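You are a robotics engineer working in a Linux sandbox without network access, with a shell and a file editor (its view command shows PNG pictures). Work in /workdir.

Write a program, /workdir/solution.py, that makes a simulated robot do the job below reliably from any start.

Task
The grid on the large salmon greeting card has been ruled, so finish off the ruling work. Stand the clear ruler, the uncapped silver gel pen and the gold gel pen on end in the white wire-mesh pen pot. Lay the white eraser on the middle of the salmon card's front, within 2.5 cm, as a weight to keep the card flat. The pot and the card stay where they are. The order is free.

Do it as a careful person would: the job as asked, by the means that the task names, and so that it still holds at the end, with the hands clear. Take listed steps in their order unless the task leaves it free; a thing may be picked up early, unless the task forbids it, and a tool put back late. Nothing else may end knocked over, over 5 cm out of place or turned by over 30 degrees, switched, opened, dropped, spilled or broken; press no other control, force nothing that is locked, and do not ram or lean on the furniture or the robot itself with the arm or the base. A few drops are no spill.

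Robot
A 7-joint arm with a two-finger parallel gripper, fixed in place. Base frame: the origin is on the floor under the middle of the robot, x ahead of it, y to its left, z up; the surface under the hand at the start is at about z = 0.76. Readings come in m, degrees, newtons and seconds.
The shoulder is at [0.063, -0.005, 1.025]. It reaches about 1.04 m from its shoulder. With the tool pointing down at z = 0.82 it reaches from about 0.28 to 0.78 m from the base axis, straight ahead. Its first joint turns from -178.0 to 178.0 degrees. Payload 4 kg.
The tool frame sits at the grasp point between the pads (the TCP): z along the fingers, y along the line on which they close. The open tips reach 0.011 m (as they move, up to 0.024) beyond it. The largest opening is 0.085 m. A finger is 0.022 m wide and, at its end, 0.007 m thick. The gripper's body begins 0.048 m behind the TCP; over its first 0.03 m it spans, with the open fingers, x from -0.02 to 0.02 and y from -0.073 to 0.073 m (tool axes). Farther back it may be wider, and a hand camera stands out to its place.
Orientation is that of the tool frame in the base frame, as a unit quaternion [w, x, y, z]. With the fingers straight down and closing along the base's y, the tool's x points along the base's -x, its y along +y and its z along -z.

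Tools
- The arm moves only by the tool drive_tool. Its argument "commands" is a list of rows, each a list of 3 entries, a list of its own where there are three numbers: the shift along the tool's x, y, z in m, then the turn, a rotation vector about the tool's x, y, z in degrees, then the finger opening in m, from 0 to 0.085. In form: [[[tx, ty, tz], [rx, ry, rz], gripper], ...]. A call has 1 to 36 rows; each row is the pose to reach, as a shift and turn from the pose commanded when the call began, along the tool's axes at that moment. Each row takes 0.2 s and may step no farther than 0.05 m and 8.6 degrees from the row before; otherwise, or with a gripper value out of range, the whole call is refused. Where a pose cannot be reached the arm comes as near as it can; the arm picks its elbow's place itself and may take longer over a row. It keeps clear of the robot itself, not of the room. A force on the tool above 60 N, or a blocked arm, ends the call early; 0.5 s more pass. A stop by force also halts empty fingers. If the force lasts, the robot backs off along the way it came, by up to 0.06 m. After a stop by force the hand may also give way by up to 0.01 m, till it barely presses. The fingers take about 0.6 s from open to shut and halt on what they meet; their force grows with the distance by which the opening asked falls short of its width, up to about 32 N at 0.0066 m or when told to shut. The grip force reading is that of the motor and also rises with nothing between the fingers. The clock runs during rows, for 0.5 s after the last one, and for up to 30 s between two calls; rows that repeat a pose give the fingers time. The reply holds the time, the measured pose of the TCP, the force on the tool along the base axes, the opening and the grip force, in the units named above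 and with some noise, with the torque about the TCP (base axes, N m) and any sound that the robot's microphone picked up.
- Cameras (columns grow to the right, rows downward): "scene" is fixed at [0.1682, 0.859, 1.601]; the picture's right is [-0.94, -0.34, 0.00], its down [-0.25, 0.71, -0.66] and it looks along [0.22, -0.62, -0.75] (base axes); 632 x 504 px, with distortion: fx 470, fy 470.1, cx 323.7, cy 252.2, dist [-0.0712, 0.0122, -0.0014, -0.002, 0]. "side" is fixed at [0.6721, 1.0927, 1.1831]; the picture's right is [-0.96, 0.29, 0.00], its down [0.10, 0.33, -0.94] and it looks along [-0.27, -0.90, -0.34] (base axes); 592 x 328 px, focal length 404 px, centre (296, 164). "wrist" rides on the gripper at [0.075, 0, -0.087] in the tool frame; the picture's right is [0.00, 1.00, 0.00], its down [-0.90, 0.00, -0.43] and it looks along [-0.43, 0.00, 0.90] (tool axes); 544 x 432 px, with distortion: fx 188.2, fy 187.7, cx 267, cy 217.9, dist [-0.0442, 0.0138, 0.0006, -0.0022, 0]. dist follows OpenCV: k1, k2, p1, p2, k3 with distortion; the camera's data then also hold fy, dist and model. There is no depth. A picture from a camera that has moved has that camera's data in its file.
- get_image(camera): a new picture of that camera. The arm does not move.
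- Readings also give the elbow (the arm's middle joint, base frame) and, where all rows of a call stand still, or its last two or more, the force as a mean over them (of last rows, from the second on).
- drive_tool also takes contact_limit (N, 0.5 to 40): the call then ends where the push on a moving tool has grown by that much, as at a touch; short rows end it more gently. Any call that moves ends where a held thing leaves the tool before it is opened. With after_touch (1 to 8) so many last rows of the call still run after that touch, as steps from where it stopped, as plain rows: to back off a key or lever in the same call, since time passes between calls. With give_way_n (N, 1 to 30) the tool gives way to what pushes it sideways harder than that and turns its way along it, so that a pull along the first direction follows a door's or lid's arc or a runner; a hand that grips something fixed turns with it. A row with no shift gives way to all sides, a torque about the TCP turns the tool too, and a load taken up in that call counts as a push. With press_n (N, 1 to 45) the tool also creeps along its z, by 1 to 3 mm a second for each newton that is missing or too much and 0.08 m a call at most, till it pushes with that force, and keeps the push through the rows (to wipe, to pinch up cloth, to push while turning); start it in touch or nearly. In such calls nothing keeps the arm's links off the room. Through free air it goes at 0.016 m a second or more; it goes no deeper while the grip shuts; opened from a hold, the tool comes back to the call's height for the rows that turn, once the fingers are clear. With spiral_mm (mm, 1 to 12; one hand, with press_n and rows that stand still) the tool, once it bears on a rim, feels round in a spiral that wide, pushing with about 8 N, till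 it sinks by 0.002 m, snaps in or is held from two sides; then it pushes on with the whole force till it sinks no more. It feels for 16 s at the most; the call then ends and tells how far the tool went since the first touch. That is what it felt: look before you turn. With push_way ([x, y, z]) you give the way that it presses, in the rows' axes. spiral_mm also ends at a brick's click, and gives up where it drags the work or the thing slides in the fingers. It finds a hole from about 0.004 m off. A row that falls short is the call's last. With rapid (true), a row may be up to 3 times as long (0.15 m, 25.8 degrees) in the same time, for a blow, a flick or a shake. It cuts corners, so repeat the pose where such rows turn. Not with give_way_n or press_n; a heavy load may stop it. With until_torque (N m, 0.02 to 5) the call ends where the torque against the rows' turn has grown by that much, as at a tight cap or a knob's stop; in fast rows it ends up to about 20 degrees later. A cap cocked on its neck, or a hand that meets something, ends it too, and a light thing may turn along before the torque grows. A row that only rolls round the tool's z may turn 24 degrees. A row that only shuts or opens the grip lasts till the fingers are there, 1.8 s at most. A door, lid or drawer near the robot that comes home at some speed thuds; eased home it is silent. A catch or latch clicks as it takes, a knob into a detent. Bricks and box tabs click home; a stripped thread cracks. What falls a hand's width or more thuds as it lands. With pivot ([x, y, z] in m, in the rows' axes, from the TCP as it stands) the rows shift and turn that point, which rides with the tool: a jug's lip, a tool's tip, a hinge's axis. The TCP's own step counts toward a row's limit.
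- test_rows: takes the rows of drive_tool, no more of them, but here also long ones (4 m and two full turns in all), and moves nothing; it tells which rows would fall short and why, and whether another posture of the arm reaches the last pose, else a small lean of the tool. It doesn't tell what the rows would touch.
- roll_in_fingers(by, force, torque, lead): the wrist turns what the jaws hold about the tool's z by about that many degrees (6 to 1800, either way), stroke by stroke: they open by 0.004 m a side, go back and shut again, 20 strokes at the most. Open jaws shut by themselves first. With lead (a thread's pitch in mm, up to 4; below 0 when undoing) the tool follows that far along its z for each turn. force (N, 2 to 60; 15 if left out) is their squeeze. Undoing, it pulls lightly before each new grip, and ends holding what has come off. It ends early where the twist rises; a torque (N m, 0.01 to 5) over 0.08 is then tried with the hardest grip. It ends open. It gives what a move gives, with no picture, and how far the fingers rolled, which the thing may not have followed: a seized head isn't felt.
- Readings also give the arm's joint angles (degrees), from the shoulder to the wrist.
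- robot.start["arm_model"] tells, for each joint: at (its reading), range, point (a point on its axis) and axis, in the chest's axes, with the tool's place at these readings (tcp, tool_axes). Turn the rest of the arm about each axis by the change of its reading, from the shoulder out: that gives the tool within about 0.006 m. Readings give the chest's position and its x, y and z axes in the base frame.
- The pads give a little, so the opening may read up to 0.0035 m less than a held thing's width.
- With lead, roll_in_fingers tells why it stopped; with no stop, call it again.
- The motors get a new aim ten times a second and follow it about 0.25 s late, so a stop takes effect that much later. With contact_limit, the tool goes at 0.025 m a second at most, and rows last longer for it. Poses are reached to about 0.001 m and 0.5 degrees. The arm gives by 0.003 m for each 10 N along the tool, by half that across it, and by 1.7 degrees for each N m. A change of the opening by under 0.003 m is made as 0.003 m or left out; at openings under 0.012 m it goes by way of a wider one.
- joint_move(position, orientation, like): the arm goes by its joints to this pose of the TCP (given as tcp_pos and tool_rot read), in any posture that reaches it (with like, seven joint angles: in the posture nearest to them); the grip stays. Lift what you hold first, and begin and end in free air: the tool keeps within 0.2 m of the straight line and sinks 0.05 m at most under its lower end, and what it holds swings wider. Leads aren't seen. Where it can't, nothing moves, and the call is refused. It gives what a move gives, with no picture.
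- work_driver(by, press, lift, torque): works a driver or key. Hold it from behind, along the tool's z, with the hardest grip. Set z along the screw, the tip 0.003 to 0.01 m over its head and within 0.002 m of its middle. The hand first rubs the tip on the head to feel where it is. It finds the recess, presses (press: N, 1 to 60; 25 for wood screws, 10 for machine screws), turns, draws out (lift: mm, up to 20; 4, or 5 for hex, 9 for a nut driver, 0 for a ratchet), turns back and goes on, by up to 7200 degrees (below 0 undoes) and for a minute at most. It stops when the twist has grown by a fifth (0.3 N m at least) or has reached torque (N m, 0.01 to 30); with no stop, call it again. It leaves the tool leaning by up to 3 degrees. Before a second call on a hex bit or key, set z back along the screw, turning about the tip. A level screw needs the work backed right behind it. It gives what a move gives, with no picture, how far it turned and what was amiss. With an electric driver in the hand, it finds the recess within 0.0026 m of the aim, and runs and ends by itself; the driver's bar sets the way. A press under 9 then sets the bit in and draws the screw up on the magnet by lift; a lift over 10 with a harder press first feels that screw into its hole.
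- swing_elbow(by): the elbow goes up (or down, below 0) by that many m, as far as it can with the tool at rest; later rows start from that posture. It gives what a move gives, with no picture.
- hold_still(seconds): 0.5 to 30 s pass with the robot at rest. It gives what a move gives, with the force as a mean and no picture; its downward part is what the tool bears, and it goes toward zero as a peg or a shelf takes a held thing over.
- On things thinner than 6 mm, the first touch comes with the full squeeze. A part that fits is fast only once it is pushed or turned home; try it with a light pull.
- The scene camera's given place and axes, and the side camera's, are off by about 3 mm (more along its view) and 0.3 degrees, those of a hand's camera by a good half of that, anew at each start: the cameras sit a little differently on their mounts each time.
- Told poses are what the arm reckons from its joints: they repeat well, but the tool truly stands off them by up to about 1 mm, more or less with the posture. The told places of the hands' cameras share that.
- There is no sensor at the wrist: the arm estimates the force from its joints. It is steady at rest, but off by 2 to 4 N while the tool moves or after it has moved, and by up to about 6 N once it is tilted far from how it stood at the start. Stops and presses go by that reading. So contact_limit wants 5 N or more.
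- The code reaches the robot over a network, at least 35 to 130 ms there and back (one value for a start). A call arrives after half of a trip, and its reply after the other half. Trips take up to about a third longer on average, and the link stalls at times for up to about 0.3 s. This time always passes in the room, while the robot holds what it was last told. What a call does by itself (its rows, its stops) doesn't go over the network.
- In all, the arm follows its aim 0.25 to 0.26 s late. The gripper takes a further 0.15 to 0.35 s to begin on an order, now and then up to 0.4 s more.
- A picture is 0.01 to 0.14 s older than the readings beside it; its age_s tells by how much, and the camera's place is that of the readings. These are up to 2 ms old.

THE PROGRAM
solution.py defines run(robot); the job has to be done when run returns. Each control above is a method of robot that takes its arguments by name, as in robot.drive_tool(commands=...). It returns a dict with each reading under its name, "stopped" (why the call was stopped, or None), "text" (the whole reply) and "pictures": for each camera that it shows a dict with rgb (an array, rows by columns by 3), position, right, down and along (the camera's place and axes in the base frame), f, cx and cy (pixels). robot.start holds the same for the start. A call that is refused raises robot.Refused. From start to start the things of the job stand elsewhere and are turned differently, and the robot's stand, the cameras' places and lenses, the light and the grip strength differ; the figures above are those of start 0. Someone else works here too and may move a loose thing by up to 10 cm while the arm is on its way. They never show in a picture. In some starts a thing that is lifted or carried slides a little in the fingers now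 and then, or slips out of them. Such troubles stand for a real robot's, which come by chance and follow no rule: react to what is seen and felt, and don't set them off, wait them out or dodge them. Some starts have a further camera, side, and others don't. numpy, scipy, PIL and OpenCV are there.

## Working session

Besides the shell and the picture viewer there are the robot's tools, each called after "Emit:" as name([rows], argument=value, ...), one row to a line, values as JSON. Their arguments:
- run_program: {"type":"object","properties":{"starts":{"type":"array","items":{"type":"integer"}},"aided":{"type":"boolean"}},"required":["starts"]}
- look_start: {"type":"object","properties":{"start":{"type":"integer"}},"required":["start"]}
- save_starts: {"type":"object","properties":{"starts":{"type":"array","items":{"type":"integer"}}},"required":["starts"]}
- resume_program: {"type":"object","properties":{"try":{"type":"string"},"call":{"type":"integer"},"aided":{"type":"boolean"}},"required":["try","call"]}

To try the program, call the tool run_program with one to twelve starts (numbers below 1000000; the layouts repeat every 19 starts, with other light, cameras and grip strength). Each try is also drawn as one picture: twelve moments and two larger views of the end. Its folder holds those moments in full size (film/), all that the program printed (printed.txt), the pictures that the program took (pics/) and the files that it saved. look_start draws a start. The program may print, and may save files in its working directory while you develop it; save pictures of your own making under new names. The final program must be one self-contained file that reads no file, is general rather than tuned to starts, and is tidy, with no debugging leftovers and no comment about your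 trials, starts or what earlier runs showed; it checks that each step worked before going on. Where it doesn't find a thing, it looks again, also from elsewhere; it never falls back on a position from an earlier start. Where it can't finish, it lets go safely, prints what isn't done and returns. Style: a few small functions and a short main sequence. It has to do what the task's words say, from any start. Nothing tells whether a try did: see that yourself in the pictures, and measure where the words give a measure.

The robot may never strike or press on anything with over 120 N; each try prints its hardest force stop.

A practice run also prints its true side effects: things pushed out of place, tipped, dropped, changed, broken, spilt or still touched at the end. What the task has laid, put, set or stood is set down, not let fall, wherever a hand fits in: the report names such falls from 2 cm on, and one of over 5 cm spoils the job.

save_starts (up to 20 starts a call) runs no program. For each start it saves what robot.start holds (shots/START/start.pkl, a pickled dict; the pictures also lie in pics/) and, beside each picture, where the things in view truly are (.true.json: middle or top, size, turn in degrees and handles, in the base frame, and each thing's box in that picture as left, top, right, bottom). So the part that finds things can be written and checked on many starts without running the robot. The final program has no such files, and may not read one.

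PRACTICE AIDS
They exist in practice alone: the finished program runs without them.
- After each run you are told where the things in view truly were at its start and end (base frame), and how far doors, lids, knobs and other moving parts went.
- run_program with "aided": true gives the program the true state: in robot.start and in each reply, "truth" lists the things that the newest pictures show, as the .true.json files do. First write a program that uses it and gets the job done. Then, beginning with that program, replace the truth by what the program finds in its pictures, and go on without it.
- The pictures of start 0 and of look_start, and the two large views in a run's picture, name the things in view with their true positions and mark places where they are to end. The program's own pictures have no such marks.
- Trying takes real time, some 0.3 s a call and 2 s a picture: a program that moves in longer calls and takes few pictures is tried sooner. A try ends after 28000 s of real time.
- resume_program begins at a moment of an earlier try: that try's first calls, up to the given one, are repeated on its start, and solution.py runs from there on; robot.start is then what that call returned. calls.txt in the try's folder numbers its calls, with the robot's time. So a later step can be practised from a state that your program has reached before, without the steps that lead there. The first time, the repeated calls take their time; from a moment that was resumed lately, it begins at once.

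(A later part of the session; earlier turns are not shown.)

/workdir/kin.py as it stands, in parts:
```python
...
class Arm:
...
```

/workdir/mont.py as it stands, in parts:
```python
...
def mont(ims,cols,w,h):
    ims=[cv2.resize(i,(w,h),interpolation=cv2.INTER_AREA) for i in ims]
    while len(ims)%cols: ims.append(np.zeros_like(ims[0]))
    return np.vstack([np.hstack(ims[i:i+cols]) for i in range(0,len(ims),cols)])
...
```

```bash
cd /workdir && ls && cat lib0.py && cat e1.py && cat ik2.py && cat geo.py && cat show.py mont.py
```

```text
crop.py
e1.py
geo.py
ik2.py
kin.py
lib0.py
mont.py
pics
runs
shots
show.py
solution.py
start0
summ.py
v
import numpy as np, cv2, pickle, time
from scipy.spatial.transform import Rotation as Rot
np.set_printoptions(suppress=True,precision=4,linewidth=170)
def tool(heading,pitch=0):
    return Rot.from_euler('ZY',[heading,180-pitch],degrees=True).as_matrix()
class Hand:
    def __init__(s,robot):
        s.robot=robot; s.take(robot.start); s.grip=0.085; s.n=0; s.truth={}; s.tr(robot.start)
    def tr(s,r):
        t=r.get('truth')
        if t:
            if isinstance(t,dict): t=t.get('things',t)
            for x in t: s.truth[x['name']]=x
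    def take(s,r):
        s.r=r; s.p=np.array(r['tcp_pos']); w,x,y,z=r['tool_rot']; s.R=Rot.from_quat([x,y,z,w]).as_matrix()
    def log(s,tag):
        r=s.r; print(tag,'t',r['t'],'p',s.p,'F',r['ft_force'],'T',r['torque'],'w',r['gripper_width'],'g',r['grasp_force'],'q',r['joint angles'],r['stopped'],list(r.get('pictures',{})))
    def go(s,p=None,R=None,grip=None,step=0.03,turn=7,hold=0,tag='go',**kw):
        p=s.p if p is None else np.array(p,float); R=s.R if R is None else R
        if grip is not None: s.grip=grip
        d=s.R.T@(p-s.p); rv=Rot.from_matrix(s.R.T@R).as_rotvec(degrees=True)
        n=int(max(1,np.ceil(np.linalg.norm(d)/step),np.ceil(np.linalg.norm(rv)/turn))); n=min(n,36-hold)
        rows=[[(d*k/n).tolist(),(rv*k/n).tolist(),s.grip] for k in range(1,n+1)]
        rows+=[rows[-1]]*hold
        s.take(s.robot.drive_tool(commands=rows,**kw)); s.tr(s.r); s.log(tag); return s.r
    def rows(s,rows,tag='rows',**kw):
        s.take(s.robot.drive_tool(commands=rows,**kw)); s.grip=rows[-1][2]; s.tr(s.r); s.log(tag); return s.r
    def pic(s,cam,tag=''):
        r=s.robot.get_image(camera=cam); s.tr(r); s.n+=1
        pickle.dump(dict(pic=r['pictures'][cam],p=s.p,R=s.R,truth=dict(s.truth),w=s.r['gripper_width']),open(f'p{s.n:02d}_{cam}_{tag}.pkl','wb'))
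        return r
def vec(a): return np.array([np.cos(np.radians(a)),np.sin(np.radians(a)),0])
def show(h,n):
    t=h.truth[n]; print('   TRUE',n,t['centre'],t['yaw'],t['tilt'],t['foot_top_z'])
Z=[0,0,0]
def log(s,tag):
    r=s.r; print(tag,'t',r['t'],'p',s.p,'F',r['ft_force'],'w',r['gripper_width'],'g',r['grasp_force'],(r['stopped'] or '')[:60])
Hand.log=log
def run(robot):
    h=Hand(robot); name='clear ruler'
    def ruler(p=True):
        h.pic('wrist'); ru=h.truth['clear ruler']
        if p: show(h,'clear ruler')
        return np.array(ru['centre']),ru['yaw']
    def rz(a): return Rot.from_euler('z',a,degrees=True).as_matrix()
    c,yaw=ruler(); hd=(yaw+90+60)%180-60
    R=tool(hd,-35); tip=np.array([-0.011,0,0.0185]); c0=c; c=c-R@tip
    h.go(c+[0,0,0.008],R,grip=0.064,hold=1)
    h.go(c-[0,0,0.012],R,step=0.003,contact_limit=5,tag='touch')
    h.rows([[Z,Z,0.052]]*2+[[Z,Z,0.042]]*3,tag='close')
    M=rz(90-hd); h.go(h.p+[0,0,0.0025])
    h.go(np.array([0.243,0.45,0.761])+M@(h.p-c0),M@h.R,step=0.01,turn=5,tag='drag')
    h.rows([[Z,Z,0.06]]*3,tag='open'); h.go(h.p+[0,0,0.06]); c,yaw=ruler()
    print(h.r['joint angles'])
    R=tool(180+yaw,-20); g=c-0.072*vec(yaw); hold=np.array([0,0,0.010])
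    h.go(g-R@hold+[0,0,0.05],R,grip=0.05); c,yaw=ruler(); print(h.r['joint angles'])
    h.go(g-R@hold,R,step=0.01,contact_limit=6); ruler()
    h.rows([[Z,Z,0.038]]*2+[[Z,Z,0.027]]*3,tag='close'); ruler()
    h.go(h.p+[0,0,0.03],step=0.01); ruler()
    pot=np.array(h.truth['pen pot']['centre'])
    az=np.degrees(np.arctan2(pot[1],pot[0])); H=az-88; v=vec(H)
    foot=np.array([pot[0],pot[1],0.765])-0.020*v
    tipv=hold+0.177*np.array([np.cos(np.radians(20)),0,np.sin(np.radians(20))])
    def pose(lean,up=0):
        R=tool(H,70-lean); return foot+[0,0,up]-R@tipv,R
    q=pot-0.15*v
    h.go([0.26,0.42,0.95]); 
    h.go([q[0],q[1],1.04],tool(H,0)); ruler()
    h.go(*pose(0,0.16)); ruler(); print(h.r['joint angles'])
    h.go(*pose(0,0.07),step=0.015); ruler()
    h.go(*pose(0,-0.012),step=0.004,contact_limit=5,tag='seat'); ruler()
    foot[2]=(h.p+h.R@tipv)[2]+0.001; print('foot',foot)
    h.go(*pose(-7),turn=3,tag='lean'); ruler()
    h.go(grip=0.05,hold=3,tag='open'); ruler()
    h.go(h.p-0.07*h.R[:,2]); ruler()
    robot.hold_still(seconds=20); ruler();  show(h,'silver gel pen'); show(h,'gold gel pen'); show(h,'pen pot'); h.pic('side'); h.pic('scene')
from kin import *
S=np.array([0.06,0,1.025]); L1,L2,L3=0.421,0.314,0.31
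def posture(p,heading,pitch):
    R=tool(heading,pitch); w=p-L3*R[:,2]-S; d=np.linalg.norm(w)
    c=(d*d-L1*L1-L2*L2)/(2*L1*L2); j4=np.arccos(np.clip(c,-1,1))
    j1=np.arctan2(w[1],w[0]); j2=np.arccos(w[2]/d)-np.arctan2(L2*np.sin(j4),L1+L2*np.cos(j4))
    M=Rot.from_euler('ZY',[j1,j2+j4]).as_matrix().T@R
    a,b,c=Rot.from_matrix(M).as_euler('ZYZ',degrees=True)
    j1,j2,j4=np.degrees([j1,j2,j4])
    guess=180+heading-j1
    j7=180-c; j7=(j7-guess+180)%360-180+guess
    return np.array([j1,j2,0,j4,-a,b,j7])
def margin(q): return min(145-q[3],q[3]-15,117-q[5],q[5]-5,170-abs(q[6]),170-abs(q[4]),105-q[1],125-q[0])
if __name__=='__main__':
    np.set_printoptions(suppress=True,precision=0,linewidth=170)
    a=Arm(pickle.load(open('shots/0/start.pkl','rb')))
    for p,h,pi in [((0.38,0.25,1.1),0,0),((0.37,0.09,0.9),-77,78),((0.17,0.45,0.77),-180,-55)]:
        q=posture(np.array(p),h,pi); pp,RR,_,_=a.fk(q); print(q,(pp-p)*1000,np.degrees(Rot.from_matrix(RR@tool(h,pi).T).magnitude()))
    print('edge grip')
    for tau in (20,40,55,70):
        for ex in (0.17,0.22): print(tau,ex,[int(margin(posture(np.array([ex,y,0.77]),-180,-tau))) for y in np.arange(0.25,0.66,0.05)],posture(np.array([ex,0.45,0.77]),-180,-tau))
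    for pitch,z in ((78,0.885),(60,0.89),(50,0.94),(35,0.94)):
      print('insert',pitch,'heading-az',list(range(-240,1,15)))
      for pot in [(0.374,0.073),(0.232,0.209),(0.444,0.323),(0.452,-0.06),(0.29,0.05)]:
        az=np.degrees(np.arctan2(pot[1],pot[0]-0.06))
        print('  ',pot,[int(min(margin(posture(np.r_[pot,z+dz],az+h,pitch)) for dz in (0,0.14))) for h in range(-240,1,15)])
    print('card')
    for c in [(0.721,0.25),(0.771,0.35)]:
        az=np.degrees(np.arctan2(c[1],c[0]-0.06))
        for t in (0,15,25,35): print(c,t,posture(np.r_[c,0.787],az-180,-t),posture(np.r_[c,0.9],az-180,-t))
import numpy as np,cv2,pickle
def project(pic,P):
    d=np.asarray(P,float)-pic['position']
    z=d@pic['along']; z=np.where(z>1e-3,z,np.nan)
    x=d@pic['right']/z; y=d@pic['down']/z
    k1,k2,p1,p2,k3=pic.get('dist',[0]*5) if pic.get('dist') is not None else [0]*5
    r=x*x+y*y; g=1+r*(k1+r*(k2+r*k3))
    u=x*g+2*p1*x*y+p2*(r+2*x*x); v=y*g+p1*(r+2*y*y)+2*p2*x*y
    return np.stack([pic['f']*u+pic['cx'],pic.get('fy',pic['f'])*v+pic['cy']],-1)
def ortho(pic,c,ang,sx,sy,res,z):
    a=np.radians(ang); u=np.array([np.cos(a),np.sin(a),0]); v=np.array([-np.sin(a),np.cos(a),0])
    X,Y=np.meshgrid(np.arange(-sx,sx+1e-9,res),np.arange(sy,-sy-1e-9,-res))
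    P=np.array([c[0],c[1],z])+X[...,None]*u+Y[...,None]*v
    uv=np.nan_to_num(project(pic,P),nan=-9).astype('float32')
    return cv2.remap(pic['rgb'],uv[...,0],uv[...,1],cv2.INTER_CUBIC)
def L(f):
    import glob
    return pickle.load(open(sorted(glob.glob(f))[0],'rb'))
def ticks(im,sx,sy,res):
    for k in np.arange(-round(sx*100),round(sx*100)+1):
        x=int(round((k*0.01+sx)/res)); cv2.line(im,(x,0),(x,8 if k%5 else 18),(255,0,0),1)
    for k in np.arange(-round(sy*100),round(sy*100)+1):
        y=int(round((k*0.01+sy)/res)); cv2.line(im,(0,y),(10,y),(255,0,0),1)
    return im
import pickle,cv2,numpy as np,sys,glob
from mont import mont
d=sys.argv[1]; ims=[]
for k in sys.argv[3:]:
    for f in sorted(glob.glob(f'{d}/p{k}*.pkl')):
        x=pickle.load(open(f,'rb')); im=x['pic']['rgb'][:,:,::-1].copy()
        cv2.putText(im,f.split('/')[-1][:-4],(5,20),0,0.6,(0,255,255),2); ims.append(im)
cv2.imwrite('v/a.png',mont(ims,int(sys.argv[2]),544,432))
import pickle,cv2,numpy as np,sys
def mont(ims,cols,w,h):
    ims=[cv2.resize(i,(w,h),interpolation=cv2.INTER_AREA) for i in ims]
    while len(ims)%cols: ims.append(np.zeros_like(ims[0]))
    return np.vstack([np.hstack(ims[i:i+cols]) for i in range(0,len(ims),cols)])
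if __name__=='__main__':
  for cam in ['scene','wrist']:
    for k in range(0,20,6):
        ims=[]
        for s in range(k,min(20,k+6)):
            im=pickle.load(open(f'shots/{s}/start.pkl','rb'))['pictures'][cam]['rgb'][:,:,::-1].copy()
            cv2.putText(im,str(s),(5,25),0,0.8,(0,255,255),2); ims.append(im)
        cv2.imwrite(f'v/m_{cam}_{k}.png',mont(ims,3,632,504))
```

```bash
cd /workdir && cat summ.py && python3 summ.py 2>/dev/null | head -60; nproc; free -g; python3 -c "import cv2,scipy,numpy;print(cv2.__version__,scipy.__version__,numpy.__version__)"; pip list 2>/dev/null | head -50
```

```text
import json,pickle,sys,glob
for s in range(20):
    d=pickle.load(open(f'shots/{s}/start.pkl','rb'))
    th={}
    for f in glob.glob(f'shots/{s}/pics/*.true.json'):
        for t in json.load(open(f))['things']: th[t['name']]=t
    print(s,d['tcp_pos'],d['tool_rot'],d['joint angles'],d['chest position'],{c:(p['rgb'].shape[:2],p['f'],p['position'].round(2).tolist()) for c,p in d['pictures'].items()})
    for n in sorted(th):
        t=th[n]; print('    ',n,t.get('centre',t.get('top')),t['size'],t['yaw'],t.get('tilt'),t.get('foot_top_z'))
0 [0.3837, 0.2531, 1.1035] [0.0, 0.001, 1.0, 0.0] [29.0, 13.9, -11.8, 80.2, 2.8, 86.2, 139.3] [-0.0001, 0.0001, 1.0249] {'scene': ((504, 632), 470.0, [0.17, 0.86, 1.6]), 'wrist': ((432, 544), 188.2, [0.31, 0.25, 1.19]), 'side': ((328, 592), 404.5, [0.67, 1.09, 1.18])}
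     blue note card [0.522, 0.045, 0.76] [0.074, 0.105, 0.0] -85.0 0 [0.76, 0.76]
     card front [0.721, 0.35, 0.767] [0.11, 0.11] -90.0 None None
     clear ruler [0.223, 0.459, 0.761] [0.21, 0.032, 0.002] -91.0 0 [0.76, 0.762]
     eraser [0.438, 0.584, 0.766] [0.062, 0.022, 0.012] -90.0 0 [0.76, 0.772]
     glue stick cap [0.645, 0.025, 0.835] [0.024, 0.024, 0.026] -90.0 0 [0.822, 0.848]
     gold gel pen [0.38, 0.45, 0.765] [0.01, 0.008, 0.141] -90.0 91 [0.76, 0.771]
     gold pen cap [0.433, 0.449, 0.766] [0.014, 0.012, 0.046] -90.0 91 [0.76, 0.773]
     green note card [0.53, 0.155, 0.76] [0.074, 0.105, 0.0] -107.0 0 [0.76, 0.76]
     pen pot [0.374, 0.073, 0.809] [0.08, 0.08, 0.098] 32.0 0 [0.76, 0.858]
     silver gel pen [0.38, 0.28, 0.764] [0.01, 0.008, 0.141] -90.0 90 [0.76, 0.768]
1 [0.4288, 0.0902, 1.102] [0.001, 0.001, 1.0, 0.001] [-38.0, 25.0, -78.6, 84.7, 24.5, 89.9, 140.5] [-0.0002, -0.0, 1.0248] {'scene': ((504, 632), 434.3, [0.38, 0.78, 1.7]), 'wrist': ((432, 544), 188.2, [0.35, 0.09, 1.19]), 'side': ((328, 592), 380.2, [0.66, 1.08, 1.23])}
     art brush [0.55, -0.11, 0.765] [0.225, 0.009, 0.01] 86.0 0 [0.76, 0.77]
     blue note card [0.522, 0.045, 0.76] [0.074, 0.105, 0.0] -85.0 0 [0.76, 0.76]
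     blue paint pan [0.498, -0.103, 0.766] [0.047, 0.047, 0.011] -90.0 0 [0.76, 0.771]
     card front [0.721, 0.35, 0.767] [0.11, 0.11] -90.0 None None
     clear ruler [0.256, 0.353, 0.761] [0.21, 0.032, 0.002] -99.0 0 [0.76, 0.762]
     eraser [0.444, 0.583, 0.766] [0.062, 0.022, 0.012] -90.0 0 [0.76, 0.772]
     glue stick [0.645, 0.025, 0.801] [0.022, 0.022, 0.083] -90.0 0 [0.76, 0.843]
     glue stick cap [0.645, 0.025, 0.835] [0.024, 0.024, 0.026] -90.0 0 [0.822, 0.848]
     gold gel pen [0.38, 0.45, 0.765] [0.01, 0.008, 0.141] -90.0 91 [0.76, 0.771]
     green note card [0.53, 0.155, 0.76] [0.074, 0.105, 0.0] -107.0 0 [0.76, 0.76]
     green paint pan [0.487, -0.175, 0.766] [0.047, 0.047, 0.011] -90.0 0 [0.76, 0.771]
     grey pen cap [0.671, 0.166, 0.765] [0.014, 0.012, 0.046] 60.0 90 [0.757, 0.773]
     pen pot [0.402, 0.03, 0.809] [0.08, 0.08, 0.098] 172.0 0 [0.76, 0.858]
     red paint pan [0.49, -0.05, 0.766] [0.047, 0.047, 0.011] -90.0 0 [0.76, 0.771]
     silver gel pen [0.38, 0.28, 0.764] [0.01, 0.008, 0.141] -90.0 90 [0.76, 0.768]
     white card offcut [0.695, 0.185, 0.76] [0.011, 0.05, 0.0] -15.0 0 [0.76, 0.76]
2 [0.1813, 0.3302, 1.1254] [0.0, 0.0, 1.0, 0.001] [68.8, 5.1, -0.9, 86.5, 0.1, 88.3, 110.3] [-0.0, -0.0001, 1.0248] {'scene': ((504, 632), 533.3, [0.76, -0.25, 1.69]), 'wrist': ((432, 544), 188.2, [0.1, 0.33, 1.21]), 'side': ((328, 592), 450.6, [-0.15, 1.28, 1.34])}
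     card front [0.721, 0.3, 0.767] [0.11, 0.11] -90.0 None None
     clear ruler [0.43, 0.326, 0.761] [0.21, 0.032, 0.002] -6.0 0 [0.76, 0.762]
     eraser [0.376, 0.539, 0.766] [0.062, 0.022, 0.012] -90.0 0 [0.76, 0.772]
     gold gel pen [0.38, 0.4, 0.765] [0.01, 0.008, 0.141] -90.0 91 [0.76, 0.771]
     gold pen cap [0.433, 0.399, 0.766] [0.014, 0.012, 0.046] -90.0 91 [0.76, 0.773]
     pen pot [0.397, 0.044, 0.809] [0.08, 0.08, 0.098] -50.0 0 [0.76, 0.858]
     silver gel pen [0.38, 0.23, 0.764] [0.01, 0.008, 0.141] -90.0 90 [0.76, 0.768]
3 [0.4119, 0.2043, 1.1025] [0.0, 0.0, 1.0, 0.0] [0.5, 16.9, -41.0, 80.4, 11.0, 86.7, 139.1] [0.0001, -0.0001, 1.0245] {'scene': ((504, 632), 525.9, [0.48, -0.32, 1.68]), 'wrist': ((432, 544), 188.2, [0.34, 0.2, 1.19]), 'side': ((328, 592), 399.8, [-0.4, 0.42, 1.31])}
     blue note card [0.522, -0.055, 0.76] [0.074, 0.105, 0.0] -85.0 0 [0.76, 0.76]
     card front [0.721, 0.25, 0.767] [0.11, 0.11] -90.0 None None
     clear ruler [0.244, 0.449, 0.761] [0.21, 0.032, 0.002] 108.0 0 [0.76, 0.762]
     eraser [0.422, 0.46, 0.766] [0.062, 0.022, 0.012] -90.0 0 [0.76, 0.772]
     glue stick cap [0.645, -0.075, 0.835] [0.024, 0.024, 0.026] -90.0 0 [0.822, 0.848]
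     gold gel pen [0.38, 0.35, 0.765] [0.01, 0.008, 0.141] -90.0 91 [0.76, 0.771]
     gold pen cap [0.433, 0.349, 0.766] [0.014, 0.012, 0.046] -90.0 91 [0.76, 0.773]
     green note card [0.53, 0.055, 0.76] [0.074, 0.105, 0.0] -107.0 0 [0.76, 0.76]
     grey pen cap [0.671, 0.066, 0.765] [0.014, 0.012, 0.046] 60.0 90 [0.757, 0.773]
     pen pot [0.362, 0.039, 0.809] [0.08, 0.08, 0.098] -110.0 0 [0.76, 0.858]
     silver gel pen [0.38, 0.18, 0.764] [0.01, 0.008, 0.141] -90.0 90 [0.76, 0.768]
     white note card [0.525, 0.45, 0.76] [0.074, 0.105, 0.0] -76.0 0 [0.76, 0.76]
4 [0.0862, 0.366, 1.1758] [0.0, 0.001, 1.0, 0.0] [87.4, 7.5, 2.1, 74.5, -0.3, 98.0, 94.6] [0.0001, -0.0002, 1.0247] {'scene': ((504, 632), 489.3, [0.74, -0.4, 1.51]), 'wrist': ((432, 544), 188.2, [0.01, 0.37, 1.26]), 'side': ((328, 592), 386.2, [0.85, 1.01, 1.27])}
     card front [0.771, 0.35, 0.767] [0.11, 0.11] -90.0 None None
     clear ruler [0.326, 0.339, 0.761] [0.21, 0.032, 0.002] 2.0 0 [0.76, 0.762]
     eraser [0.453, 0.576, 0.766] [0.062, 0.022, 0.012] -90.0 0 [0.76, 0.772]
     gold gel pen [0.43, 0.45, 0.765] [0.01, 0.008, 0.141] -90.0 91 [0.76, 0.771]
     pen pot [0.42, 0.068, 0.809] [0.08, 0.08, 0.098] 143.0 0 [0.76, 0.858]
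     silver gel pen [0.43, 0.28, 0.764] [0.01, 0.008, 0.141] -90.0 90 [0.76, 0.768]
5 [0.1953, 0.4167, 1.0768] [0.0, 0.0, 1.0, 0.0] [72.7, 17.4, 1.2, 79.9, -0.3, 82.7, 108.5] [-0.0001, 0.0001, 1.0249] {'scene': ((504, 632), 483.3, [0.69, -0.36, 1.68]), 'wrist': ((432, 544), 188.2, [0.12, 0.42, 1.16]), 'side': ((328, 592), 373.8, [0.55, 1.1, 1.31])}
     card front [0.721, 0.35, 0.767] [0.11, 0.11] -90.0 None None
     clear ruler [0.271, 0.339, 0.761] [0.21, 0.032, 0.002] 90.0 0 [0.76, 0.762]
     eraser [0.375, 0.552, 0.766] [0.062, 0.022, 0.012] -90.0 0 [0.76, 0.772]
2
               total        used        free      shared  buff/cache   available
Mem:               3           0           3           0           0           3
Swap:              0           0           0
4.12.0 1.16.1 2.3.5
```

View /workdir/start0/pics/000_scene.png

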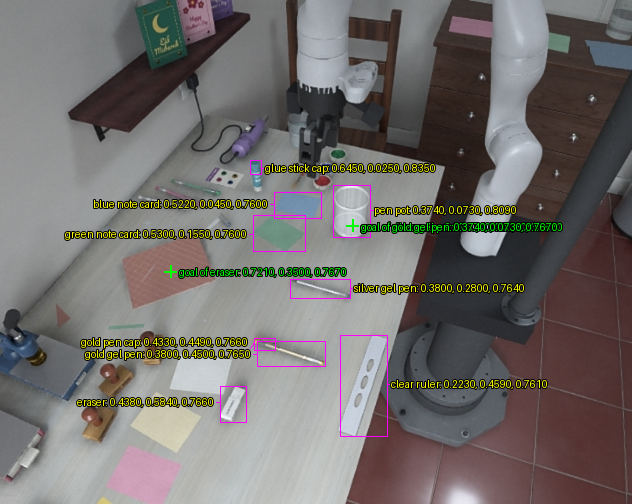

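View /workdir/start0/pics/000_wrist.png

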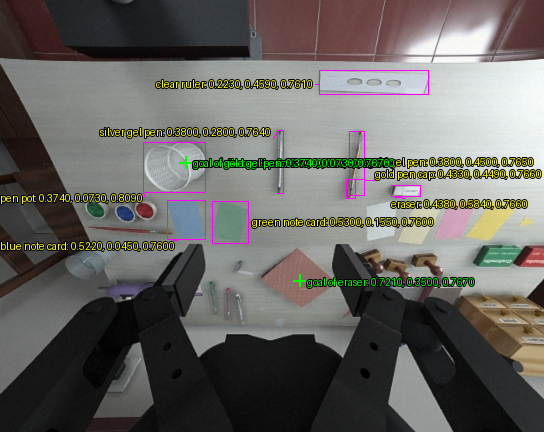

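```bash
cd /workdir && cat kin.py && python3 - <<'E'
import json,pickle,glob
for s in range(19):
    th={}
    for f in glob.glob(f'shots/{s}/pics/*.true.json'):
        for t in json.load(open(f))['things']: th[t['name']]=t
    g=lambda n:(th[n].get('centre',th[n].get('top'))[:2],th[n]['yaw']) if n in th else None
    print(s,'pot',g('pen pot')[0],'ruler',g('clear ruler'),'silver',g('silver gel pen'),'gold',g('gold gel pen'),'er',g('eraser'),'card',g('card front'))
E
cat runs/010_start0/calls.txt | tail -20; ls runs
```

```text
import numpy as np,pickle
from scipy.spatial.transform import Rotation as Rot
class Arm:
    def __init__(s,start):
        m=start['arm_model']; s.at=np.array(m['at']); s.rng=np.array(m['range']); s.pt=np.array(m['point'])+start['chest position']; s.ax=np.array(m['axis'])
        s.ax/=np.linalg.norm(s.ax,axis=1)[:,None]
        s.tcp=np.array(m['tcp'])+start['chest position']; s.R=np.array(m['tool_axes']).T
    def fk(s,q):
        R=np.eye(3); t=np.zeros(3); P=[];A=[]
        for i in range(7):
            P.append(R@s.pt[i]+t); A.append(R@s.ax[i])
            Ri=Rot.from_rotvec(s.ax[i]*np.radians(q[i]-s.at[i])).as_matrix()
            t=t+R@(s.pt[i]-Ri@s.pt[i]); R=R@Ri
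        return R@s.tcp+t,R@s.R,np.array(P),np.array(A)
    def ik(s,p,R,q,it=60):
        q=np.array(q,float)
        for _ in range(it):
            pp,RR,P,A=s.fk(q)
            e=np.r_[p-pp,0.3*Rot.from_matrix(R@RR.T).as_rotvec()]
            J=np.vstack([np.cross(A,pp-P).T,0.3*A.T])
            Ji=J.T@np.linalg.inv(J@J.T+1e-4*np.eye(6))
            mid=s.rng.mean(1); half=(s.rng[:,1]-s.rng[:,0])/2
            g=-((q-mid)/half)**7*0.3
            g[2]+=-np.radians(q[2])*0.05
            dq=Ji@e+(np.eye(7)-Ji@J)@g
            dq*=min(1,0.3/np.abs(dq).max())
            q=np.clip(q+np.degrees(dq),s.rng[:,0],s.rng[:,1])
        return q,np.linalg.norm(e)
def tool(heading,pitch):
    return Rot.from_euler('ZY',[heading,180-pitch],degrees=True).as_matrix()
if __name__=='__main__':
    np.set_printoptions(suppress=True,precision=0,linewidth=150)
    st=pickle.load(open('shots/0/start.pkl','rb')); a=Arm(st)
    print(tool(0,0).round(2),tool(0,90).round(2))
    for pot in [(0.374,0.073),(0.232,0.209),(0.444,0.323),(0.452,-0.06),(0.29,0.05)]:
        print(pot)
        for h in [-150,-120,-90,-60,-30,0,30,60,90,120]:
            out=''
            q=a.at
            for f in np.linspace(0,1,6): q,e=a.ik(np.r_[pot,1.05],tool(h*f,0),q,15)
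            for f in np.linspace(0,1,6): q,e=a.ik(np.r_[pot,1.05],tool(h,90*f),q,15)
            q1,e1=a.ik(np.r_[pot,1.03],tool(h,90),q)
            q2,e2=a.ik(np.r_[pot,0.89],tool(h,90),q1)
            print('  ',h,q1,'%.3f'%e1,q2,'%.3f'%e2, (a.fk(q2)[2][3]*100))
0 pot [0.374, 0.073] ruler ([0.223, 0.459], -91.0) silver ([0.38, 0.28], -90.0) gold ([0.38, 0.45], -90.0) er ([0.438, 0.584], -90.0) card ([0.721, 0.35], -90.0)
1 pot [0.402, 0.03] ruler ([0.256, 0.353], -99.0) silver ([0.38, 0.28], -90.0) gold ([0.38, 0.45], -90.0) er ([0.444, 0.583], -90.0) card ([0.721, 0.35], -90.0)
2 pot [0.397, 0.044] ruler ([0.43, 0.326], -6.0) silver ([0.38, 0.23], -90.0) gold ([0.38, 0.4], -90.0) er ([0.376, 0.539], -90.0) card ([0.721, 0.3], -90.0)
3 pot [0.362, 0.039] ruler ([0.244, 0.449], 108.0) silver ([0.38, 0.18], -90.0) gold ([0.38, 0.35], -90.0) er ([0.422, 0.46], -90.0) card ([0.721, 0.25], -90.0)
4 pot [0.42, 0.068] ruler ([0.326, 0.339], 2.0) silver ([0.43, 0.28], -90.0) gold ([0.43, 0.45], -90.0) er ([0.453, 0.576], -90.0) card ([0.771, 0.35], -90.0)
5 pot [0.316, 0.022] ruler ([0.271, 0.339], 90.0) silver ([0.38, 0.28], -90.0) gold ([0.38, 0.45], -90.0) er ([0.375, 0.552], -90.0) card ([0.721, 0.35], -90.0)
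6 pot [0.344, 0.051] ruler ([0.322, 0.48], -13.0) silver ([0.43, 0.23], -90.0) gold ([0.43, 0.4], -90.0) er ([0.49, 0.528], -90.0) card ([0.771, 0.3], -90.0)
7 pot [0.353, 0.009] ruler ([0.313, 0.345], 1.0) silver ([0.38, 0.28], -90.0) gold ([0.38, 0.45], -90.0) er ([0.43, 0.58], -90.0) card ([0.721, 0.35], -90.0)
8 pot [0.322, 0.202] ruler ([0.423, 0.365], 26.0) silver ([0.43, 0.28], -90.0) gold ([0.43, 0.45], -90.0) er ([0.456, 0.579], -90.0) card ([0.771, 0.351], -90.0)
9 pot [0.444, 0.323] ruler ([0.283, 0.142], -99.0) silver ([0.43, 0.23], -90.0) gold ([0.43, 0.4], -90.0) er ([0.452, 0.504], -90.0) card ([0.771, 0.3], -90.0)
10 pot [0.312, 0.088] ruler ([0.373, 0.34], -4.0) silver ([0.38, 0.23], -90.0) gold ([0.38, 0.4], -90.0) er ([0.436, 0.532], -90.0) card ([0.721, 0.301], -90.0)
11 pot [0.404, 0.076] ruler ([0.313, 0.247], -170.0) silver ([0.38, 0.18], -90.0) gold ([0.38, 0.35], -90.0) er ([0.375, 0.459], -90.0) card ([0.721, 0.25], -90.0)
12 pot [0.232, 0.209] ruler ([0.308, 0.357], -3.0) silver ([0.38, 0.28], -90.0) gold ([0.38, 0.45], -90.0) er ([0.403, 0.552], -90.0) card ([0.721, 0.35], -90.0)
13 pot [0.452, -0.06] ruler ([0.291, 0.297], 70.0) silver ([0.43, 0.28], -90.0) gold ([0.43, 0.45], -90.0) er ([0.466, 0.571], -90.0) card ([0.771, 0.35], -90.0)
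14 pot [0.403, 0.045] ruler ([0.365, 0.299], 5.0) silver ([0.38, 0.23], -90.0) gold ([0.38, 0.4], -90.0) er ([0.404, 0.538], -90.0) card ([0.721, 0.3], -90.0)
15 pot [0.404, -0.009] ruler ([0.226, 0.244], -75.0) silver ([0.38, 0.18], -90.0) gold ([0.38, 0.35], -90.0) er ([0.374, 0.481], -90.0) card ([0.721, 0.25], -90.0)
16 pot [0.29, 0.05] ruler ([0.223, 0.303], -85.0) silver ([0.38, 0.18], -90.0) gold ([0.38, 0.35], -90.0) er ([0.425, 0.455], -90.0) card ([0.721, 0.251], -90.0)
17 pot [0.467, 0.264] ruler ([0.279, 0.378], -96.0) silver ([0.43, 0.18], -90.0) gold ([0.43, 0.35], -90.0) er ([0.496, 0.478], -90.0) card ([0.771, 0.25], -90.0)
18 pot [0.345, 0.176] ruler ([0.259, 0.432], -97.0) silver ([0.38, 0.28], -90.0) gold ([0.38, 0.45], -90.0) er ([0.386, 0.589], -90.0) card ([0.721, 0.35], -90.0)
151 185.4 s get_image
152 186.1 s drive_tool
153 186.9 s drive_tool
154 187.0 s get_image
155 187.7 s drive_tool
156 187.8 s get_image
157 188.6 s drive_tool
158 188.6 s get_image
159 189.4 s drive_tool
160 189.5 s get_image
161 190.3 s drive_tool
162 190.3 s get_image
163 192.1 s drive_tool
164 192.2 s get_image
165 192.9 s drive_tool
166 193.0 s get_image
167 213.6 s hold_still
168 213.6 s get_image
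169 213.7 s get_image
170 213.8 s get_image
002_start0
003_start0
004_start0
005_start0
006_start0
007_start0
008_start0
009_start0
010_start0
```

```bash
cd /workdir && cat > ik3.py <<'E'
from kin import *
S=np.array([0.06,0,1.025]); L1,L2,L3=0.421,0.314,0.31
def post(p,R):
    w=p-L3*R[:,2]-S; d=np.linalg.norm(w)
    c=(d*d-L1*L1-L2*L2)/(2*L1*L2); j4=np.arccos(np.clip(c,-1,1))
    j1=np.arctan2(w[1],w[0]); j2=np.arccos(w[2]/d)-np.arctan2(L2*np.sin(j4),L1+L2*np.cos(j4))
    M=Rot.from_euler('ZY',[j1,j2+j4]).as_matrix().T@R
    a,b,c=Rot.from_matrix(M).as_euler('ZYZ',degrees=True)
    j1,j2,j4=np.degrees([j1,j2,j4])
    j7=(180-c+180)%360-180
    return np.array([j1,j2,0,j4,-a,b,j7])
if __name__=='__main__':
  np.set_printoptions(suppress=True,precision=0,linewidth=170)
  a=Arm(pickle.load(open('shots/0/start.pkl','rb')))
  print(a.rng)
  for d in (0,15,30,45,60):
    for sgn in (1,-1):
        z=np.array([np.cos(np.radians(d)),np.sin(np.radians(d)),0]); y=np.array([0,0,sgn*1.]); R=np.c_[np.cross(y,z),y,z]
        for ex in (0.16,0.21):
            print(d,sgn,ex,[post(np.array([ex,yy,0.761]),R) for yy in (0.4,0.45,0.5,0.55)])
E
python3 ik3.py
```

```text
[[-175.  175.]
 [-126.  126.]
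 [-175.  175.]
 [   2.  145.]
 [-175.  175.]
 [-117.  117.]
 [-175.  175.]]
0 1 0.16 [array([118.,  83.,   0.,  90.,  62.,  93., -85.]), array([115.,  85.,   0.,  81.,  66.,  96., -77.]), array([113.,  87.,   0.,  71.,  69.,  99., -69.]), array([111.,  90.,   0.,  58.,  72., 101., -59.])]
0 1 0.21 [array([112.,  83.,   0.,  94.,  68.,  91., -88.]), array([110.,  84.,   0.,  85.,  71.,  94., -80.]), array([108.,  86.,   0.,  75.,  73.,  96., -71.]), array([106.,  89.,   0.,  63.,  76.,  98., -62.])]
0 -1 0.16 [array([118.,  83.,   0.,  90.,  62.,  93.,  95.]), array([115.,  85.,   0.,  81.,  66.,  96., 103.]), array([113.,  87.,   0.,  71.,  69.,  99., 111.]), array([111.,  90.,   0.,  58.,  72., 101., 121.])]
0 -1 0.21 [array([112.,  83.,   0.,  94.,  68.,  91.,  92.]), array([110.,  84.,   0.,  85.,  71.,  94., 100.]), array([108.,  86.,   0.,  75.,  73.,  96., 109.]), array([106.,  89.,   0.,  63.,  76.,  98., 118.])]
15 1 0.16 [array([122.,  84.,   0., 104.,  73.,  88., -97.]), array([118.,  83.,   0.,  96.,  77.,  90., -90.]), array([115.,  84.,   0.,  88.,  80.,  92., -82.]), array([113.,  85.,   0.,  78.,  82.,  92., -73.])]
15 1 0.21 [array([ 115.,   84.,    0.,  108.,   80.,   88., -102.]), array([112.,  83.,   0., 100.,  83.,  90., -93.]), array([110.,  83.,   0.,  92.,  85.,  90., -85.]), array([108.,  84.,   0.,  82.,  87.,  91., -76.])]
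15 -1 0.16 [array([122.,  84.,   0., 104.,  73.,  88.,  83.]), array([118.,  83.,   0.,  96.,  77.,  90.,  90.]), array([115.,  84.,   0.,  88.,  80.,  92.,  98.]), array([113.,  85.,   0.,  78.,  82.,  92., 107.])]
15 -1 0.21 [array([115.,  84.,   0., 108.,  80.,  88.,  78.]), array([112.,  83.,   0., 100.,  83.,  90.,  87.]), array([110.,  83.,   0.,  92.,  85.,  90.,  95.]), array([108.,  84.,   0.,  82.,  87.,  91., 104.])]
30 1 0.16 [array([ 125.,   87.,    0.,  116.,   86.,   88., -113.]), array([ 120.,   85.,    0.,  110.,   90.,   90., -105.]), array([116.,  83.,   0., 103.,  94.,  90., -96.]), array([113.,  83.,   0.,  95.,  97.,  90., -88.])]
30 1 0.21 [array([ 116.,   88.,    0.,  120.,   94.,   92., -118.]), array([ 112.,   85.,    0.,  113.,   98.,   93., -109.]), array([ 109.,   84.,    0.,  106.,  101.,   92., -100.]), array([107.,  83.,   0.,  98., 103.,  90., -91.])]
30 -1 0.16 [array([125.,  87.,   0., 116.,  86.,  88.,  67.]), array([120.,  85.,   0., 110.,  90.,  90.,  75.]), array([116.,  83.,   0., 103.,  94.,  90.,  84.]), array([113.,  83.,   0.,  95.,  97.,  90.,  92.])]
30 -1 0.21 [array([116.,  88.,   0., 120.,  94.,  92.,  62.]), array([112.,  85.,   0., 113.,  98.,  93.,  71.]), array([109.,  84.,   0., 106., 101.,  92.,  80.]), array([107.,  83.,   0.,  98., 103.,  90.,  89.])]
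45 1 0.16 [array([ 123.,   93.,    0.,  127.,   99.,   97., -130.]), array([ 117.,   89.,    0.,  122.,  105.,   99., -120.]), array([ 113.,   86.,    0.,  115.,  111.,   98., -110.]), array([ 110.,   84.,    0.,  108.,  115.,   95., -101.])]
45 1 0.21 [array([ 111.,   96.,    0.,  130.,  107.,  107., -133.]), array([ 107.,   91.,    0.,  124.,  114.,  106., -122.]), array([ 104.,   87.,    0.,  118.,  119.,  102., -111.]), array([ 102.,   85.,    0.,  110.,  122.,   98., -103.])]
45 -1 0.16 [array([123.,  93.,   0., 127.,  99.,  97.,  50.]), array([117.,  89.,   0., 122., 105.,  99.,  60.]), array([113.,  86.,   0., 115., 111.,  98.,  70.]), array([110.,  84.,   0., 108., 115.,  95.,  79.])]
45 -1 0.21 [array([111.,  96.,   0., 130., 107., 107.,  47.]), array([107.,  91.,   0., 124., 114., 106.,  58.]), array([104.,  87.,   0., 118., 119., 102.,  69.]), array([102.,  85.,   0., 110., 122.,  98.,  77.])]
60 1 0.16 [array([ 113.,  104.,    0.,  135.,  112.,  121., -142.]), array([ 107.,   97.,    0.,  130.,  123.,  120., -128.]), array([ 103.,   91.,    0.,  124.,  131.,  115., -116.]), array([ 101.,   87.,    0.,  118.,  136.,  109., -107.])]
60 1 0.21 [array([  92.,  105.,    0.,  136.,  128.,  138., -134.]), array([  92.,   98.,    0.,  131.,  137.,  130., -121.]), array([  91.,   92.,    0.,  125.,  143.,  121., -111.]), array([  91.,   88.,    0.,  119.,  146.,  112., -104.])]
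60 -1 0.16 [array([113., 104.,   0., 135., 112., 121.,  38.]), array([107.,  97.,   0., 130., 123., 120.,  52.]), array([103.,  91.,   0., 124., 131., 115.,  64.]), array([101.,  87.,   0., 118., 136., 109.,  73.])]
60 -1 0.21 [array([ 92., 105.,   0., 136., 128., 138.,  46.]), array([ 92.,  98.,   0., 131., 137., 130.,  59.]), array([ 91.,  92.,   0., 125., 143., 121.,  69.]), array([ 91.,  88.,   0., 119., 146., 112.,  76.])]
```

```bash
cd /workdir && python3 - <<'E'
import pickle,cv2
from mont import mont
ims=[]
for s in (2,3,4,5,6,9):
    d=pickle.load(open(f'shots/{s}/start.pkl','rb'))['pictures']
    im=d['scene']['rgb'][:,:,::-1].copy(); cv2.putText(im,str(s),(5,25),0,0.8,(0,255,255),2); ims.append(im)
cv2.imwrite('v/a.png',mont(ims,3,632,504))
E
```

```text
(no output)
```

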